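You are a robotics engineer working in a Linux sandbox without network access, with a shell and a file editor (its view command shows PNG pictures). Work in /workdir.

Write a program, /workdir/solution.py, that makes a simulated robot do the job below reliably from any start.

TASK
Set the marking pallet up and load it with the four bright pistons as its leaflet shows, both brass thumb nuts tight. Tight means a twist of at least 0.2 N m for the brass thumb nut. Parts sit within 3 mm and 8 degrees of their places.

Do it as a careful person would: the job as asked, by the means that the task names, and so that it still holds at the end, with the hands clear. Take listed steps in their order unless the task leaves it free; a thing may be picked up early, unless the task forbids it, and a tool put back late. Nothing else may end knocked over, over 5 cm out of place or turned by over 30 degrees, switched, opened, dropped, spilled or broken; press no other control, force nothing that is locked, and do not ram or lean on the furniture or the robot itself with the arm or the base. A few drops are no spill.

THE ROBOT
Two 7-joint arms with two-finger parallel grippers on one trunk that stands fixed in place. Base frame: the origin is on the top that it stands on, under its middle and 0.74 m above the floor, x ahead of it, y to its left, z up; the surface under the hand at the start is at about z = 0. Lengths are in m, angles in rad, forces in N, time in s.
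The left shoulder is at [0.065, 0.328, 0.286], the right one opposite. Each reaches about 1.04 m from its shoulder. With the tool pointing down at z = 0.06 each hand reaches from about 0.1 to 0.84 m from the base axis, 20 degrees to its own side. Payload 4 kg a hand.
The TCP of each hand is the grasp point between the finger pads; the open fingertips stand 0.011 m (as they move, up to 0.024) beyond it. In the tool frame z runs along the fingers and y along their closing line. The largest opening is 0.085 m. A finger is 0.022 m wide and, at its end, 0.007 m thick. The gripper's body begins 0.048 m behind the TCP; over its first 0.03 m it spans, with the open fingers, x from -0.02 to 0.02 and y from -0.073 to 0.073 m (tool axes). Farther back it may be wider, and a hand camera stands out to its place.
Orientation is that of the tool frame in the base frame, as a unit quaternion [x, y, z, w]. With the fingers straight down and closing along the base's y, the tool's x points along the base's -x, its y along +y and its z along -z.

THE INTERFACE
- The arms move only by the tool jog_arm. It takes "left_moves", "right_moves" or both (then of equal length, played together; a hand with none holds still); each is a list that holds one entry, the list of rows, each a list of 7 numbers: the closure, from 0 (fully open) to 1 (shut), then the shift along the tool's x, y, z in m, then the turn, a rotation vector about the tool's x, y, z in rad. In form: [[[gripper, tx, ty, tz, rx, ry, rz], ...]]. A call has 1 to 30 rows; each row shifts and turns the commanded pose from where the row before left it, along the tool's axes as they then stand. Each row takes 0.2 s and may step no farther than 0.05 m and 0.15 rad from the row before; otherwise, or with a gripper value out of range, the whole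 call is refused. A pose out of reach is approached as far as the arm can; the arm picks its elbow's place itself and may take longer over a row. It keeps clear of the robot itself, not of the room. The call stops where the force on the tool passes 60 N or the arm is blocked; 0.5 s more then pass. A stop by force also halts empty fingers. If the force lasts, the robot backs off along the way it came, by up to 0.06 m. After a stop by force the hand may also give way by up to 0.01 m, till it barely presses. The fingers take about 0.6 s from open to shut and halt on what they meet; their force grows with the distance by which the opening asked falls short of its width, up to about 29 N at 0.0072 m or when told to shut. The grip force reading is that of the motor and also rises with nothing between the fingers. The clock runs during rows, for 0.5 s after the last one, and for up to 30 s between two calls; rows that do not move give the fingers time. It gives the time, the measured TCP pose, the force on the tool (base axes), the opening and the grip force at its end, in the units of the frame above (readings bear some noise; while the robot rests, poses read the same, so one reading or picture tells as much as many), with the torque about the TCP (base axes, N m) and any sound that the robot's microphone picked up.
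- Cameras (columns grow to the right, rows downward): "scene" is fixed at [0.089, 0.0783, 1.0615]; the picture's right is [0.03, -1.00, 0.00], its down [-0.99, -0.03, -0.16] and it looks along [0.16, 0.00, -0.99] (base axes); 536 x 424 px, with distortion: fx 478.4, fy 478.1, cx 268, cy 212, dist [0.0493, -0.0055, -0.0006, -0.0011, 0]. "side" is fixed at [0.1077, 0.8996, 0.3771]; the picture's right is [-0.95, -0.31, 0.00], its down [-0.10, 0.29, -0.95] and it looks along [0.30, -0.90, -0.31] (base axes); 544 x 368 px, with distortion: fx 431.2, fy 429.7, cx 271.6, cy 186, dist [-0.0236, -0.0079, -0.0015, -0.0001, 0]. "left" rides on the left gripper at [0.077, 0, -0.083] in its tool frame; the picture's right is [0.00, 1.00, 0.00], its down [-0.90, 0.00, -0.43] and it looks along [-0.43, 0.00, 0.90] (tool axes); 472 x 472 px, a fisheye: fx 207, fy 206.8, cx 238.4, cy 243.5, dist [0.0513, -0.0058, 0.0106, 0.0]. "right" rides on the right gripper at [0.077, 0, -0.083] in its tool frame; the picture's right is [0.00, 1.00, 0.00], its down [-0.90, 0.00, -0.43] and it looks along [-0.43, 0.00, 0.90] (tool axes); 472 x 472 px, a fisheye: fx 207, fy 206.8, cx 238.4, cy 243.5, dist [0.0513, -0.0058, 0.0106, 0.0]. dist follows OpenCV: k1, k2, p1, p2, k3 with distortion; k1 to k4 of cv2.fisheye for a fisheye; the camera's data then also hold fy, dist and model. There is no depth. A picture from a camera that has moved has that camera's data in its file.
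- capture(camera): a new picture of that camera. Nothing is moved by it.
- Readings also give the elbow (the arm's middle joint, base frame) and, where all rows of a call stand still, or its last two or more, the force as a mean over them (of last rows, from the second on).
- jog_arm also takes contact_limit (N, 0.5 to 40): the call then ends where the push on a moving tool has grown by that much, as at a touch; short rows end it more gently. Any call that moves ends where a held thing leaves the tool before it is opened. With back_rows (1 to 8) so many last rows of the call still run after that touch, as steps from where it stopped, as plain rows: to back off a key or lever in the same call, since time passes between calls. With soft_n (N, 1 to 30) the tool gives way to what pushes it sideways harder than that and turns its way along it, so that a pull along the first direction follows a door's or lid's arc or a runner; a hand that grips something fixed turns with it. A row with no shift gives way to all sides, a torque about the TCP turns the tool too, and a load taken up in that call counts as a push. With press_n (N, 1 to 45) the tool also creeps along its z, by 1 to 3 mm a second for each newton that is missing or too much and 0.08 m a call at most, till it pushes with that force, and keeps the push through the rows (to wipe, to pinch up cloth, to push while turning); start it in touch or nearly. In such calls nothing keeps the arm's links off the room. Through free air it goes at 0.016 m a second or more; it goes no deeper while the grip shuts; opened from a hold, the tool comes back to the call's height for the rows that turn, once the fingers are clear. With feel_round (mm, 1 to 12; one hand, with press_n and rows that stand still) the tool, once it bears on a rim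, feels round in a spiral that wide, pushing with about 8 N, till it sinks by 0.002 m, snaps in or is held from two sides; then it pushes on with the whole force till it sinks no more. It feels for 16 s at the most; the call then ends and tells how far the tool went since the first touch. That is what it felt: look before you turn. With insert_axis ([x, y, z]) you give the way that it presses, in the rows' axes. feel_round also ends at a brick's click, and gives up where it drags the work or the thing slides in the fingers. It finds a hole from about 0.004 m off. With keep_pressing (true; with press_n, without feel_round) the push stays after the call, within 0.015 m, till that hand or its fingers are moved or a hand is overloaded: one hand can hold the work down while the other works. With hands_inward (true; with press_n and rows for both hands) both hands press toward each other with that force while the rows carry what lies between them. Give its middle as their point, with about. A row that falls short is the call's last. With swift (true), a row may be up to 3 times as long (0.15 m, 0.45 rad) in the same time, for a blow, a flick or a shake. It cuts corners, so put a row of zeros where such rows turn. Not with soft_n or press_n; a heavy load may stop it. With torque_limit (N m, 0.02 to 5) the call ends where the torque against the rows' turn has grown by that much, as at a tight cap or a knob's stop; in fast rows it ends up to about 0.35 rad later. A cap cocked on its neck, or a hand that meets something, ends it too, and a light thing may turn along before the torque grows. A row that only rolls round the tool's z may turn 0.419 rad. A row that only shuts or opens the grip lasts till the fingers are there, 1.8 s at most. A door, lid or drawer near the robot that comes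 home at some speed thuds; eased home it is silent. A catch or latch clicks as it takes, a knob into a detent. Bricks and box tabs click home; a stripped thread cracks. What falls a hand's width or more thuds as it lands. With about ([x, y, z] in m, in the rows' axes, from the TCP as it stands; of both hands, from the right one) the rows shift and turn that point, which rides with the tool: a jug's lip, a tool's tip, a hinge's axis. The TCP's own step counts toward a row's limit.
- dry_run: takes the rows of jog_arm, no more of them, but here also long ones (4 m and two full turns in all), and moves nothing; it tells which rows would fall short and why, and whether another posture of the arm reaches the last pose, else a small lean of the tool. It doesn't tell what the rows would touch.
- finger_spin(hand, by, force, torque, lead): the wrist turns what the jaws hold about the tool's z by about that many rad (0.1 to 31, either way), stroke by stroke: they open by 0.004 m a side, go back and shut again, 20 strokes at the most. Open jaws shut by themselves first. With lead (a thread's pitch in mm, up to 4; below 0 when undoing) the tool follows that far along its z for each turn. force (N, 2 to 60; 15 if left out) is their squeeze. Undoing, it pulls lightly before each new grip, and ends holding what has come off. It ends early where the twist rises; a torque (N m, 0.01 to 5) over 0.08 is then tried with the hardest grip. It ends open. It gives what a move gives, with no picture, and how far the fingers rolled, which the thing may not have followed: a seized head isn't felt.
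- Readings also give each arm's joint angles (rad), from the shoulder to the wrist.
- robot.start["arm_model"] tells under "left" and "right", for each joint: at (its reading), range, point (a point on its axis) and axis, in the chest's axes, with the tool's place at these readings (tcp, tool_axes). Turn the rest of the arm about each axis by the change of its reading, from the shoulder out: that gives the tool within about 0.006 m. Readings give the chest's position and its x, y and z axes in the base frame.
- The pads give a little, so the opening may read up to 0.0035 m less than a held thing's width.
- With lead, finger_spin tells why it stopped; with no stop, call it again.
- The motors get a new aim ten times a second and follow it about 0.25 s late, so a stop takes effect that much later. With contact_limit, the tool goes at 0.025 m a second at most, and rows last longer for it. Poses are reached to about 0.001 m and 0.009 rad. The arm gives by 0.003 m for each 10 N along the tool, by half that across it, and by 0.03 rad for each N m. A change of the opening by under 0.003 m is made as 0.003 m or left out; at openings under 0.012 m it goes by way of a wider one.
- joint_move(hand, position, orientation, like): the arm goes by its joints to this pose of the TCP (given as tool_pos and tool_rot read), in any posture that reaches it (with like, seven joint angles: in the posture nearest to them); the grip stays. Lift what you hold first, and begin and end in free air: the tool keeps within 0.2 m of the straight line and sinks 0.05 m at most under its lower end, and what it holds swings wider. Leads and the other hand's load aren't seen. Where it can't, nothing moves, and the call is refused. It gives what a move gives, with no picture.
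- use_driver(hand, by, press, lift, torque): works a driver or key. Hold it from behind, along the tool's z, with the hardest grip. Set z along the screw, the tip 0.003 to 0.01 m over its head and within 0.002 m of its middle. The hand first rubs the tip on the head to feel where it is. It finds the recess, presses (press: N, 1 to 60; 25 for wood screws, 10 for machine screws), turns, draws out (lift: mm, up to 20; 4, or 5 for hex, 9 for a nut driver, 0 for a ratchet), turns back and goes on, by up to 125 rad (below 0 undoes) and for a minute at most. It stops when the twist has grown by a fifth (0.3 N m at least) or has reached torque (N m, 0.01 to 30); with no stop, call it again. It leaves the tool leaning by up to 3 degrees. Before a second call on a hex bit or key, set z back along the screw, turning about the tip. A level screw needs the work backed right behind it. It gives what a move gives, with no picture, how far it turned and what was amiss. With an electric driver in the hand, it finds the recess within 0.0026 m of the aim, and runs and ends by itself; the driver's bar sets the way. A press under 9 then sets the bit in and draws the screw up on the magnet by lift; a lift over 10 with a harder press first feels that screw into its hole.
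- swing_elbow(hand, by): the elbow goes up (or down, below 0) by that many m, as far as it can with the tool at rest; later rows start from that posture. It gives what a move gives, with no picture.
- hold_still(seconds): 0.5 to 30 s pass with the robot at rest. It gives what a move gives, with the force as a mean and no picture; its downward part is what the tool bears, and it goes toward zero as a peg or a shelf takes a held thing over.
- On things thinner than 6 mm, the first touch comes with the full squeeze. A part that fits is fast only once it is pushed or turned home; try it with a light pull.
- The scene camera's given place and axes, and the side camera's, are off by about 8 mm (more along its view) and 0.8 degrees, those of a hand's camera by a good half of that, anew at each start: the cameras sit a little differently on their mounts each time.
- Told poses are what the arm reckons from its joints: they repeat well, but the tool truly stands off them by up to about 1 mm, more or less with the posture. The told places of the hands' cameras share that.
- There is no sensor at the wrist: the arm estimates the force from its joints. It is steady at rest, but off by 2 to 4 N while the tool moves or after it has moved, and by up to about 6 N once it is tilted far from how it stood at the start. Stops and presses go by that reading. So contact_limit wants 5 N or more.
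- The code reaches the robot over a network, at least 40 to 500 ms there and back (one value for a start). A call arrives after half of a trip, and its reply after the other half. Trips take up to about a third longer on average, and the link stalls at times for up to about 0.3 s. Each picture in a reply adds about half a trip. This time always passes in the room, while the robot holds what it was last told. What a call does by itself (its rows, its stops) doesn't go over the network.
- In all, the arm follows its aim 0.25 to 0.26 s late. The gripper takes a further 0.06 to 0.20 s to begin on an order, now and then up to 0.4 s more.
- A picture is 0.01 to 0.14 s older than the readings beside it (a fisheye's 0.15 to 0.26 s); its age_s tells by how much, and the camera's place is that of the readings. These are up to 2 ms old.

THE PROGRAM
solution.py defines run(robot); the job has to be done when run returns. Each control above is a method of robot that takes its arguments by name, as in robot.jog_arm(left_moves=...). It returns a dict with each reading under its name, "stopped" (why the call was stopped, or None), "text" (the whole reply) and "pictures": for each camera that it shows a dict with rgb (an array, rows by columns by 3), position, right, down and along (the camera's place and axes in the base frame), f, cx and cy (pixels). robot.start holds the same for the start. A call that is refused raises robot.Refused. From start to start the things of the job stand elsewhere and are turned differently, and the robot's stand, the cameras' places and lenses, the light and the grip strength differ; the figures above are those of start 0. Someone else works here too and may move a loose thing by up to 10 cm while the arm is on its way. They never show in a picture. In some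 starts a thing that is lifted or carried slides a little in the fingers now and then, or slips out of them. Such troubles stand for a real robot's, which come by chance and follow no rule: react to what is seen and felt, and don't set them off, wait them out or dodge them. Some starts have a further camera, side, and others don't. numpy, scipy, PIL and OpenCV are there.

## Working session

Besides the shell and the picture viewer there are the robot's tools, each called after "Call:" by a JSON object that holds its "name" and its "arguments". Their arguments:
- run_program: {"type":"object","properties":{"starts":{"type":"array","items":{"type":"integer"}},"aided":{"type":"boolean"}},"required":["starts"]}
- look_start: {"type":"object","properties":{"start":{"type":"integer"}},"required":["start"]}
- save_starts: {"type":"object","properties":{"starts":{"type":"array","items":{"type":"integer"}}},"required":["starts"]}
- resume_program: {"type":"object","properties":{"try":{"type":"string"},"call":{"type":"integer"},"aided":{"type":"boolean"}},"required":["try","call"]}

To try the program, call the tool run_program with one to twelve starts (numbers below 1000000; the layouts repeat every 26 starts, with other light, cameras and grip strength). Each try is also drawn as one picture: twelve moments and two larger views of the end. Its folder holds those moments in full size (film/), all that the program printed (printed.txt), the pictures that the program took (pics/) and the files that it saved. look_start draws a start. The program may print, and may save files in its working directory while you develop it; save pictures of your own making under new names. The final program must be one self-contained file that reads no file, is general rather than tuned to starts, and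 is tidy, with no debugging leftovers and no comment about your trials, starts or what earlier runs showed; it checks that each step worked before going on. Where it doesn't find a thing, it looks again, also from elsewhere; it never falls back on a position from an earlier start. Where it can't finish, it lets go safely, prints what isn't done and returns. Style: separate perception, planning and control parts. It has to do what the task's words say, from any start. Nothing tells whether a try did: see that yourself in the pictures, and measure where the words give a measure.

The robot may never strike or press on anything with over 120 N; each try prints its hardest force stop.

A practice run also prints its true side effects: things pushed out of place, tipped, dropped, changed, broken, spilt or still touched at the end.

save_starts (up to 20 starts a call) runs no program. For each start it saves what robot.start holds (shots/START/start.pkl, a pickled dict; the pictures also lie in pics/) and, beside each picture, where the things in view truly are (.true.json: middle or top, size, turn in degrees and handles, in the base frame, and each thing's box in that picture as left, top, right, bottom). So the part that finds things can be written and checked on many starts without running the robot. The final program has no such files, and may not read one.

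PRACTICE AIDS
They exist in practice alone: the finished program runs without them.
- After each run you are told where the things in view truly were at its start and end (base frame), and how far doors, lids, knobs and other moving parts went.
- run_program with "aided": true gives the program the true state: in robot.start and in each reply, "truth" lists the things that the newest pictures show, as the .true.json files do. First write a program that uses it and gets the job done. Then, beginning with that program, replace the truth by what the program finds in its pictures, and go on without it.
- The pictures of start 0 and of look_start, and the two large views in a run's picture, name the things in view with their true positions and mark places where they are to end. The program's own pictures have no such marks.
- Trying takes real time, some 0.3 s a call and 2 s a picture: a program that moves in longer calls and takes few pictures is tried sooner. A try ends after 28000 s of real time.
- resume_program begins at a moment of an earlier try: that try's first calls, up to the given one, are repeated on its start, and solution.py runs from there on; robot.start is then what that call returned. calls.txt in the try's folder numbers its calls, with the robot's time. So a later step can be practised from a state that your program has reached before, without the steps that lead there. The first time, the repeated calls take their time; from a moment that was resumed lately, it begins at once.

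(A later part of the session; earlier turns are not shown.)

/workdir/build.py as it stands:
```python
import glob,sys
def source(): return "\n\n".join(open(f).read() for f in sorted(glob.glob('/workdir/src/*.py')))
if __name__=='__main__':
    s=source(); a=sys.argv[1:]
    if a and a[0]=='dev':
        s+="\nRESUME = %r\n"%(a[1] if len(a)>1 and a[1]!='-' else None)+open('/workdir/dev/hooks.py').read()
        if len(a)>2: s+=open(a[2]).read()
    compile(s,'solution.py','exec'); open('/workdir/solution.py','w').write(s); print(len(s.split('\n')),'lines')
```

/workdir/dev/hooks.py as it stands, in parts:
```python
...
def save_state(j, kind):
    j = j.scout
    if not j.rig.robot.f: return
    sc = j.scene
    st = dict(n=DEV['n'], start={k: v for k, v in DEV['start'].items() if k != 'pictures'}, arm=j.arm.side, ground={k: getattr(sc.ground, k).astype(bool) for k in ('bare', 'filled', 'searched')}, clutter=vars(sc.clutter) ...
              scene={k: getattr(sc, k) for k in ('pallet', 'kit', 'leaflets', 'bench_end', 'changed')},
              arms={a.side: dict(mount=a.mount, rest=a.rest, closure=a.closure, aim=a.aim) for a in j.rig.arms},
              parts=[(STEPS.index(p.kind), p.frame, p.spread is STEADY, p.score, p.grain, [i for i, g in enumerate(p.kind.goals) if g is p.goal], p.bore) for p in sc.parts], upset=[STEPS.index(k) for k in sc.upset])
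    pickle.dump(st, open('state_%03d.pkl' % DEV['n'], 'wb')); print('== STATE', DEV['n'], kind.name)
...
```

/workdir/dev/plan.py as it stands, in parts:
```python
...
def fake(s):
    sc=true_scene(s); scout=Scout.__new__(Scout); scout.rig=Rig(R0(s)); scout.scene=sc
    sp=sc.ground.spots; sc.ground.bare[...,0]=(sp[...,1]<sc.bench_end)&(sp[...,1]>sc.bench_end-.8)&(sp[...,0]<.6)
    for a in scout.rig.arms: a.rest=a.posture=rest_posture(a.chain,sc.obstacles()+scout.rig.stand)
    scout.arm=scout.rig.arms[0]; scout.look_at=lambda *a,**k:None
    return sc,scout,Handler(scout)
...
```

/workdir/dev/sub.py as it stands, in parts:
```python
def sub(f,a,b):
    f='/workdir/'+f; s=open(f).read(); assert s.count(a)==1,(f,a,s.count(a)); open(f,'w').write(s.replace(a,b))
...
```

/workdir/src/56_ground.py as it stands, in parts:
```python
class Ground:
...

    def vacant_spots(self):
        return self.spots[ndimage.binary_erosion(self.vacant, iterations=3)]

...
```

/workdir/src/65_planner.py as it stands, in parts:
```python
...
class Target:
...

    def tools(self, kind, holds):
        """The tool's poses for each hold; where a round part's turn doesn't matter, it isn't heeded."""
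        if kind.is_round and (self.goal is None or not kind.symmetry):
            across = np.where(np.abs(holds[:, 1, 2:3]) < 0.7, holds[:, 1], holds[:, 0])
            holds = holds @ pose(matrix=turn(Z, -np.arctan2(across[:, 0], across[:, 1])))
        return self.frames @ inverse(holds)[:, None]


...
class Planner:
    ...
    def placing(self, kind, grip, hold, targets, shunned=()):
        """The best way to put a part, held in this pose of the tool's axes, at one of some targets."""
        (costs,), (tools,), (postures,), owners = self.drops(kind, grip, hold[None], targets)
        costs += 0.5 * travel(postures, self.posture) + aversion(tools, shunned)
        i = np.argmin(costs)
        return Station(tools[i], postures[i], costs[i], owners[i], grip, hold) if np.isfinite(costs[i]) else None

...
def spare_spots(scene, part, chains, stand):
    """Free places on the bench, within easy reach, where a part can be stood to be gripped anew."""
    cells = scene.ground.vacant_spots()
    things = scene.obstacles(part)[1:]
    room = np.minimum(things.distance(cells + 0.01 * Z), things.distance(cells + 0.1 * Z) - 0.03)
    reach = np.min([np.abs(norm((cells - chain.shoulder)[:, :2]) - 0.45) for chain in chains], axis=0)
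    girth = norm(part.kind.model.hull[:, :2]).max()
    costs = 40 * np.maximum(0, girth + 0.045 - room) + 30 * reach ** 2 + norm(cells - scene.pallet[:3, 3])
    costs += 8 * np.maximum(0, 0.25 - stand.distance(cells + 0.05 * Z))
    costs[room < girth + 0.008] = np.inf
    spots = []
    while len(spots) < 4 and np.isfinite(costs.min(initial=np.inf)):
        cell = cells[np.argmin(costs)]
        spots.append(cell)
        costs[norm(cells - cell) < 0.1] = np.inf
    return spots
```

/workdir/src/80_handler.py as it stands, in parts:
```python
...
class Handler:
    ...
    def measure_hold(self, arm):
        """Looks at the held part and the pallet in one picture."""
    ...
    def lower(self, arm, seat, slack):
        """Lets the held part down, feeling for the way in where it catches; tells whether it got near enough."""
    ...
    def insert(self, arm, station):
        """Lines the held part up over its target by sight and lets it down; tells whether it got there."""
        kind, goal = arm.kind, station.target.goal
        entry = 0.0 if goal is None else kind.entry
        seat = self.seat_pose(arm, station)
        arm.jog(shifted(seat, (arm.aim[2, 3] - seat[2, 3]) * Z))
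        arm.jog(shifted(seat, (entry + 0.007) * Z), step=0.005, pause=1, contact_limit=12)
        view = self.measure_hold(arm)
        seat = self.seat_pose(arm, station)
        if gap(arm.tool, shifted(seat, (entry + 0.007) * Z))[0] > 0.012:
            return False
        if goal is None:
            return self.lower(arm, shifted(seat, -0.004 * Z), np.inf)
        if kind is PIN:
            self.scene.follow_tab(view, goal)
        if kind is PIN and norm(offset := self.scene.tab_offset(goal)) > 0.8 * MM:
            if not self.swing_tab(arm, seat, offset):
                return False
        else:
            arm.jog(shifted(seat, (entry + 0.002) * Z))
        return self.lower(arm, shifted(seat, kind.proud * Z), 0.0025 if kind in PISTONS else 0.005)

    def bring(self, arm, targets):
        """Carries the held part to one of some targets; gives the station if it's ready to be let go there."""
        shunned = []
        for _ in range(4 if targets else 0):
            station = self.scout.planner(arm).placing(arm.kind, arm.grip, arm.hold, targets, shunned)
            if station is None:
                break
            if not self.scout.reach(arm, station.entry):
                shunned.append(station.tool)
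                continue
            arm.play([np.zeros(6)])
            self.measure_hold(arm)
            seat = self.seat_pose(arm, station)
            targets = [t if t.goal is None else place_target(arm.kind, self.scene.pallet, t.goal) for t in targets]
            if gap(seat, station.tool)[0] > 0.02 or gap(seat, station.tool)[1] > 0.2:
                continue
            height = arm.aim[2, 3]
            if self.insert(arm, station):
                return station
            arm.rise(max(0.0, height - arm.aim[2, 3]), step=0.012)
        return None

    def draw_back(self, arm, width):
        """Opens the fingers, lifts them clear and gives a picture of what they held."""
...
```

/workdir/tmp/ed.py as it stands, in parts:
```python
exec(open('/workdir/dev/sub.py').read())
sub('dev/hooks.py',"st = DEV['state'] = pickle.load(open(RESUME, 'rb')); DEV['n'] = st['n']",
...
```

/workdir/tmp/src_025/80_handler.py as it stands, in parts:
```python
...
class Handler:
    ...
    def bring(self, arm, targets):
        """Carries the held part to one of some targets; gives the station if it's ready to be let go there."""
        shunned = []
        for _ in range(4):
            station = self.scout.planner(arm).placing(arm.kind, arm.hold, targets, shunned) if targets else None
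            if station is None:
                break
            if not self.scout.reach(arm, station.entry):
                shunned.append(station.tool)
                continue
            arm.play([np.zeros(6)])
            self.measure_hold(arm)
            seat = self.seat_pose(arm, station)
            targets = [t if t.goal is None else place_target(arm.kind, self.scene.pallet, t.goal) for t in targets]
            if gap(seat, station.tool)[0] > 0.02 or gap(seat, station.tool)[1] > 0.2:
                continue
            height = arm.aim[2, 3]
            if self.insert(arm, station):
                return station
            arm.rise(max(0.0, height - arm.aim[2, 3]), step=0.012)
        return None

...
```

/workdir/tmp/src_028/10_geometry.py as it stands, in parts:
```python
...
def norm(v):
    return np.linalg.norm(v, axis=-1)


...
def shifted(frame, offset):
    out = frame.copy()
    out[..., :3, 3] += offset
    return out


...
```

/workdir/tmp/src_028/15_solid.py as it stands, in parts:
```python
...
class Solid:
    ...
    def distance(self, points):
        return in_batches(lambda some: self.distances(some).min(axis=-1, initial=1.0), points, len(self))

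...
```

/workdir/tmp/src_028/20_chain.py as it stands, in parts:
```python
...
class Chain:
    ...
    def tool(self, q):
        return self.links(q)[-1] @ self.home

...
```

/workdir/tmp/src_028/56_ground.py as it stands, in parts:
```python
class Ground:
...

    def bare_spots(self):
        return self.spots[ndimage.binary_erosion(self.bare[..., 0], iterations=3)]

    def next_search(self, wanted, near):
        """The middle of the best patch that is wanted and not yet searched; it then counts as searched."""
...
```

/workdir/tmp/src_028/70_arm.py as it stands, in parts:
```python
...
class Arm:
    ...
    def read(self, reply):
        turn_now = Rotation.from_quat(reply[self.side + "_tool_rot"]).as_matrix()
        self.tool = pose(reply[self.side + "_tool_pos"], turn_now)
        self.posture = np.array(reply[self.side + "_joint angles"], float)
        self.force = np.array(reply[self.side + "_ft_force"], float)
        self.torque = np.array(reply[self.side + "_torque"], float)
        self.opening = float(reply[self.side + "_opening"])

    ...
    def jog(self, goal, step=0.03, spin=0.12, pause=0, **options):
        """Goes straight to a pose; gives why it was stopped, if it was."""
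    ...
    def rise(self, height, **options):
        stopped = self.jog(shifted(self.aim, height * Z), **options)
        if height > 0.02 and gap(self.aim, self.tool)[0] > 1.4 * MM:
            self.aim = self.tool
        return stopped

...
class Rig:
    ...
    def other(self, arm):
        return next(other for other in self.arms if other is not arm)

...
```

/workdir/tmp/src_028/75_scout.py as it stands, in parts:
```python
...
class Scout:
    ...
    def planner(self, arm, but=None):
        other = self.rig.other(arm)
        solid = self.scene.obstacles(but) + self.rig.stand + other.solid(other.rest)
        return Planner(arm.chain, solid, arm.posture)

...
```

View /workdir/tmp/p.png

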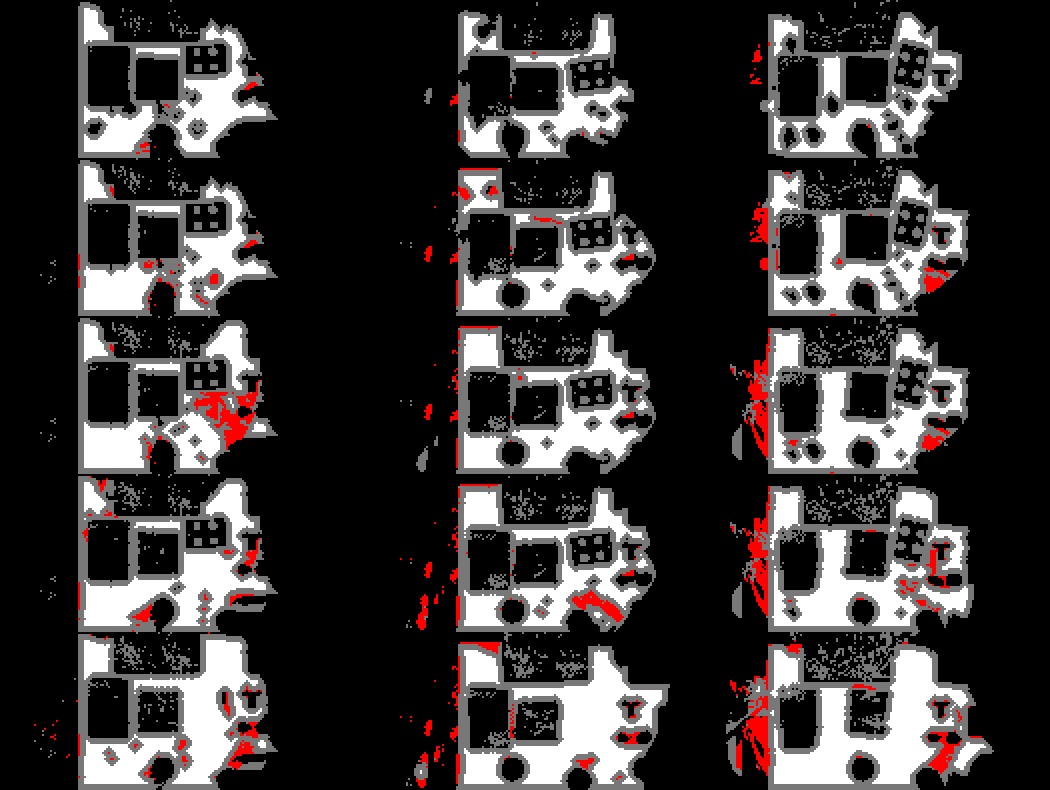

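```bash
cd /workdir; python3 - <<'E'
exec(open('dev/sub.py').read())
sub('src/56_ground.py','''    def vacant_spots(self):
        return self.spots[ndimage.binary_erosion(self.vacant, iterations=3)]''','''    def bare_spots(self):
        """The spots amid bare bench, and which of them still were so when last seen."""
        bare, vacant = (ndimage.binary_erosion(cells, iterations=3) for cells in (self.bare[..., 0], self.vacant))
        return self.spots[bare], vacant[bare]''')
sub('src/65_planner.py','    cells = scene.ground.vacant_spots()','    cells, vacant = scene.ground.bare_spots()')
sub('src/65_planner.py','''    costs += 8 * np.maximum(0, 0.25 - stand.distance(cells + 0.05 * Z))
''','''    costs += 8 * np.maximum(0, 0.25 - stand.distance(cells + 0.05 * Z)) + 1.5 * ~vacant
''')
f='src/80_handler.py'
sub(f,'''            return self.lower(arm, shifted(seat, -0.004 * Z), np.inf)
''','''            arm.rise(seat[2, 3] - 0.006 - arm.aim[2, 3], step=0.003, contact_limit=8)
            return arm.tool[2, 3] - seat[2, 3] < 0.008
''')
sub(f,'''        arm.jog(shifted(seat, (entry + 0.007) * Z), step=0.005, pause=1, contact_limit=12)
        view = self.measure_hold(arm)
''','''        arm.jog(shifted(seat, (entry + 0.007) * Z), step=0.005, pause=1, contact_limit=12)
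        view = self.measure_hold(arm)
''')
sub(f,'''            arm.rise(max(0.0, height - arm.aim[2, 3]), step=0.012)
        return None
''','''            arm.rise(max(0.0, height - arm.aim[2, 3]), step=0.012)
            targets = [t for t in targets if t.goal is not None or not t.shares_spot(station.target)]
        return None
''')
sub(f,'''        for _ in range(4 if targets else 0):
            station = self.scout.planner(arm).placing(arm.kind, arm.grip, arm.hold, targets, shunned)
            if station is None:
                break
''','''        for _ in range(4):
            station = targets and self.scout.planner(arm).placing(arm.kind, arm.grip, arm.hold, targets, shunned)
            if not station:
                break
''')
sub('src/65_planner.py','''    def tools(self, kind, holds):
''','''    def shares_spot(self, other):
        return norm((self.frames[0] - other.frames[0])[:2, 3]) < 0.05

    def tools(self, kind, holds):
''')
E
grep -n "ground.bare\|vacant" dev/*.py | cut -c1-160
sed -i "s/sc.ground.bare\[...,0\]=(sp/sc.ground.vacant=sc.ground.bare[...,0]=(sp/" dev/plan.py
sed -i "s/for k in ('bare', 'filled', 'searched')/for k in ('bare', 'filled', 'searched', 'vacant')/" dev/hooks.py
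export OMP_NUM_THREADS=1 OPENBLAS_NUM_THREADS=1
(timeout 560 python3 dev/plan.py 0 1 3 7 8 10 11 12 14 > tmp/pl1.txt 2>&1 &) ; timeout 560 python3 dev/plan.py 15 16 17 20 21 22 23 24 6 9 > tmp/pl2.txt 2>&1; sleep 10; cat tmp/pl1.txt tmp/pl2.txt | sed 's/blu:/b/g; s/red:/r/g; s/ind:/i/g; s/wid:/W/g; s/nar:/N/g; s/spa:/s/g; s/mas:/m/g; s/thu:/t/g; s/key:/k/g'
```

```text
dev/plan.py:7:    sp=sc.ground.spots; sc.ground.bare[...,0]=(sp[...,1]<sc.bench_end)&(sp[...,1]>sc.bench_end-.8)&(sp[...,0]<.6)
dev/vac.py:1:"""python3 dev/vac.py run: picture of bare and vacant cells after all the views of a run"""
dev/vac.py:12:            b,va=G.bare[...,0],G.vacant; e=lambda m:ndimage.binary_erosion(m,iterations=3)
0 br1.2/p8(4s) br0.4/p0 rr0.8/p0 rr2.8/p15 ir0.6/p0 ir1.6/p15 ir2.9/p22 ir0.6/p0 Wr0.6/p8 Wr0.4/p8 Nr1.8/p30 Nr0.4/p8 kr0.6/p0 sr1.1/p22 sr0.9/p15 mr0.4/p0 tr2.0/p22 tr1.6/p15 29s
1 bl0.8/p0 bl0.9/p0 rl0.8/p8 rl5.9/p22g1(7s) il3.0/p30 il0.6/p0 il0.9/p8 il2.3/p22 Wl1.1/p8 Wl0.4/p8 Nl0.5/p8 Nl1.1/p15 kl0.5/p0 sl0.4/p0 sl0.3/p0 ml0.4/p0 tl0.7/p0 tl0.6/p0 26s
3 bl0.6/p0 bl0.6/p0 rl0.7/p0 rl0.7/p0 il3.8/p30(7s) il0.5/p0 il0.8/p0 il1.2/p8 Wl0.3/p8 Wl2.8/p30(5s) Nl1.2/p15 Nl2.5/p30 kl0.2/p0 sl0.5/p8 sl0.4/p8 ml0.7/p8 tl1.2/p0 tl0.8/p0 29s
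7 bl3.2/p22 bl1.0/p8 rl1.7/p8 rl2.6/p0 il0.7/p0 il0.5/p0 il0.6/p0 il1.2/p8 Wl2.0/p8 Wl0.3/p8 Nl0.3/p8 Nl0.4/p8 kl0.3/p0 sl0.5/p8 sl0.4/p8 ml0.5/p0 tl0.7/p0 tl0.6/p0 18s
8 bl2.1/p0 bl0.7/p0 rl1.3/p8 rl1.3/p0 il0.7/p0 il0.9/p0 il1.4/p8 il2.0/p22 Wl3.3/p30(4s) Wl2.7/p30(4s) Nl1.1/p8 Nl0.4/p8 kl2.2/p22 sl0.4/p0 sl0.3/p0 ml0.5/p0 tl0.7/p0 tl0.6/p0 29s
10 bl3.1/p30 bl0.8/p0 rl0.9/p0 rl0.7/p0 il1.2/p0 il0.9/p0 il1.0/p8 il1.3/p8 Wl1.4/p15 Wl0.6/p8 Nl0.4/p8 Nl1.4/p22 kl1.0/p0 sl0.3/p0 sl0.2/p0 ml0.5/p0 tl0.7/p0 tl0.6/p0 19s
11 bl2.2/p15 bl1.2/p0 rl1.1/p0 rl2.3/p0 il0.6/p0 il2.6/p22(6s) il2.1/p22 il0.5/p0 Wl0.5/p8 Wl0.5/p8 Nl2.2/p30 Nl0.4/p8 kl0.7/p0 sl0.4/p0 sl0.3/p0 ml0.4/p0 tl0.7/p0 tl0.6/p0 26s
12 bl2.3/p15 bl3.7/p30 rl3.8/p22 rl3.2/p15(4s) il1.0/p0 il1.4/p8 il2.0/p15(5s) il1.9/p15(4s) Wl1.1/p15 Wl1.0/p15 Nl1.2/p8 Nl0.7/p15 kl1.8/p15 sl0.4/p8 sl0.4/p8 ml0.8/p0 tl0.8/p0 tl0.8/p0 38s
14 bl0.6/p0 bl0.5/p0 rl3.3/p8 rl2.6/p8 il1.1/p8 il1.3/p0 il0.8/p0 il0.7/p0 Wl0.9/p15 Wl0.6/p8 Nl1.4/p22 Nl3.2/p30 kl0.8/p8 sl0.5/p8 sl0.4/p0 ml0.4/p0 tl0.9/p0 tl0.7/p0 23s
15 bl4.5/p30(5s) bl0.8/p0 rl1.2/p0 rl4.3/p15(6s) il1.1/p8 il0.7/p0 il0.7/p0 il1.4/p15 Wl0.5/p8 Wl1.2/p15 Nl0.7/p0 Nl1.8/p30 kl0.3/p0 sl0.3/p0 sl0.4/p8 ml0.4/p0 tl0.6/p0 tl0.8/p0 32s
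16 bl3.7/p30 bl1.0/p8 rl1.3/p15 rl0.8/p0 il0.8/p0 il3.0/p30(5s) il1.5/p15 il1.4/p8 Wl1.7/p30 Wl0.6/p8 Nl0.4/p8 Nl0.4/p8 kl1.1/p8 sl0.3/p0 sl0.3/p0 ml0.5/p0 tl0.7/p0 tl0.7/p0 25s
17 bl1.8/p0 bl0.7/p0 rl1.2/p15 rl1.0/p8 il0.8/p8 il0.8/p0 il1.8/p22 il0.5/p0 Wl0.4/p8 Wl1.3/p8 Nl0.3/p8 Nl0.4/p8 kl0.2/p0 sl0.4/p0 sl0.3/p0 ml0.5/p0 tl0.6/p0 tl0.6/p0 15s
20 bl2.3/p22 bl0.7/p8 rl2.4/p0 rl1.2/p8 il0.9/p8 il0.8/p0 il1.4/p8 il0.5/p0 Wl0.3/p8 Wl0.4/p8 Nl2.2/p8 Nl0.3/p8 kl0.3/p0 sl0.4/p0 sl0.3/p0 ml0.6/p0 tl0.6/p0 tl0.6/p0 16s
21 bl2.3/p15 bl0.4/p0 rl0.5/p0 rl1.0/p8 il1.9/p8(5s) il0.5/p0 il0.7/p0 il1.8/p15(6s) Wl2.4/p30 Wl1.4/p15 Nl2.6/p30(7s) Nl0.5/p8 kl1.9/p22 sl0.4/p0 sl0.4/p8 ml0.5/p0 tl0.7/p0 tl0.9/p0 34s
22 bl4.4/p30 bl0.7/p0 rl1.7/p0 rl0.7/p0 il0.9/p0 il0.7/p0 il2.1/p22 il0.8/p0 Wl0.4/p8 Wl0.3/p8 Nl0.6/p8 Nl0.4/p8 kl0.2/p0 sl0.3/p0 sl0.3/p0 ml0.5/p0 tl0.6/p0 tl0.6/p0 18s
23 bl1.5/p15 bl3.6/p30 rl1.3/p15 rl1.6/p0 il0.8/p0 il0.8/p8 il1.6/p15 il2.6/p30(4s) Wl0.6/p8 Wl0.3/p8 Nl0.4/p8 Nl0.4/p8 kl0.3/p0 sl0.4/p0 sl0.3/p0 ml0.5/p0 tl0.6/p0 tl0.6/p0 19s
24 bl0.6/p0 bl1.6/p15 rl1.0/p0 rl0.6/p0 il0.9/p0 il0.6/p0 il0.5/p0 il3.6/p30(4s) Wl2.1/p30 Wl1.2/p15 Nl2.8/p30 Nl1.0/p15 kl0.6/p0 sl0.5/p8 sl0.4/p8 ml0.4/p0 tl1.2/p0 tl0.7/p0 26s
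6 bl2.0/p15 bl3.1/p8 rl2.1/p0 rl4.8/p15g1(6s) il0.7/p0 il0.6/p0 il1.7/p15(5s) il2.7/p22(8s) Wl2.3/p30 Wl1.2/p15 Nl4.3/p30(8s) Nl3.6/p30 kl5.3/p40(5s) sl0.4/p0 sl1.0/p15 ml1.2/p8 tl0.7/p0 tl1.6/p8 57s
9 bl0.6/p0 bl2.6/p0 rl0.8/p0 rl0.8/p0 il1.1/p8 il2.0/p22 il0.7/p0 il1.1/p8 Wl2.7/p30(7s) Wl3.7/p30(6s) Nl0.3/p8 Nl1.3/p15 kl0.4/p0 sl0.5/p8 sl0.5/p8 ml0.6/p0 tl1.0/p0 tl1.0/p0 34s
```

```bash
cd /workdir; python3 build.py dev
```

```text
2989 lines
```

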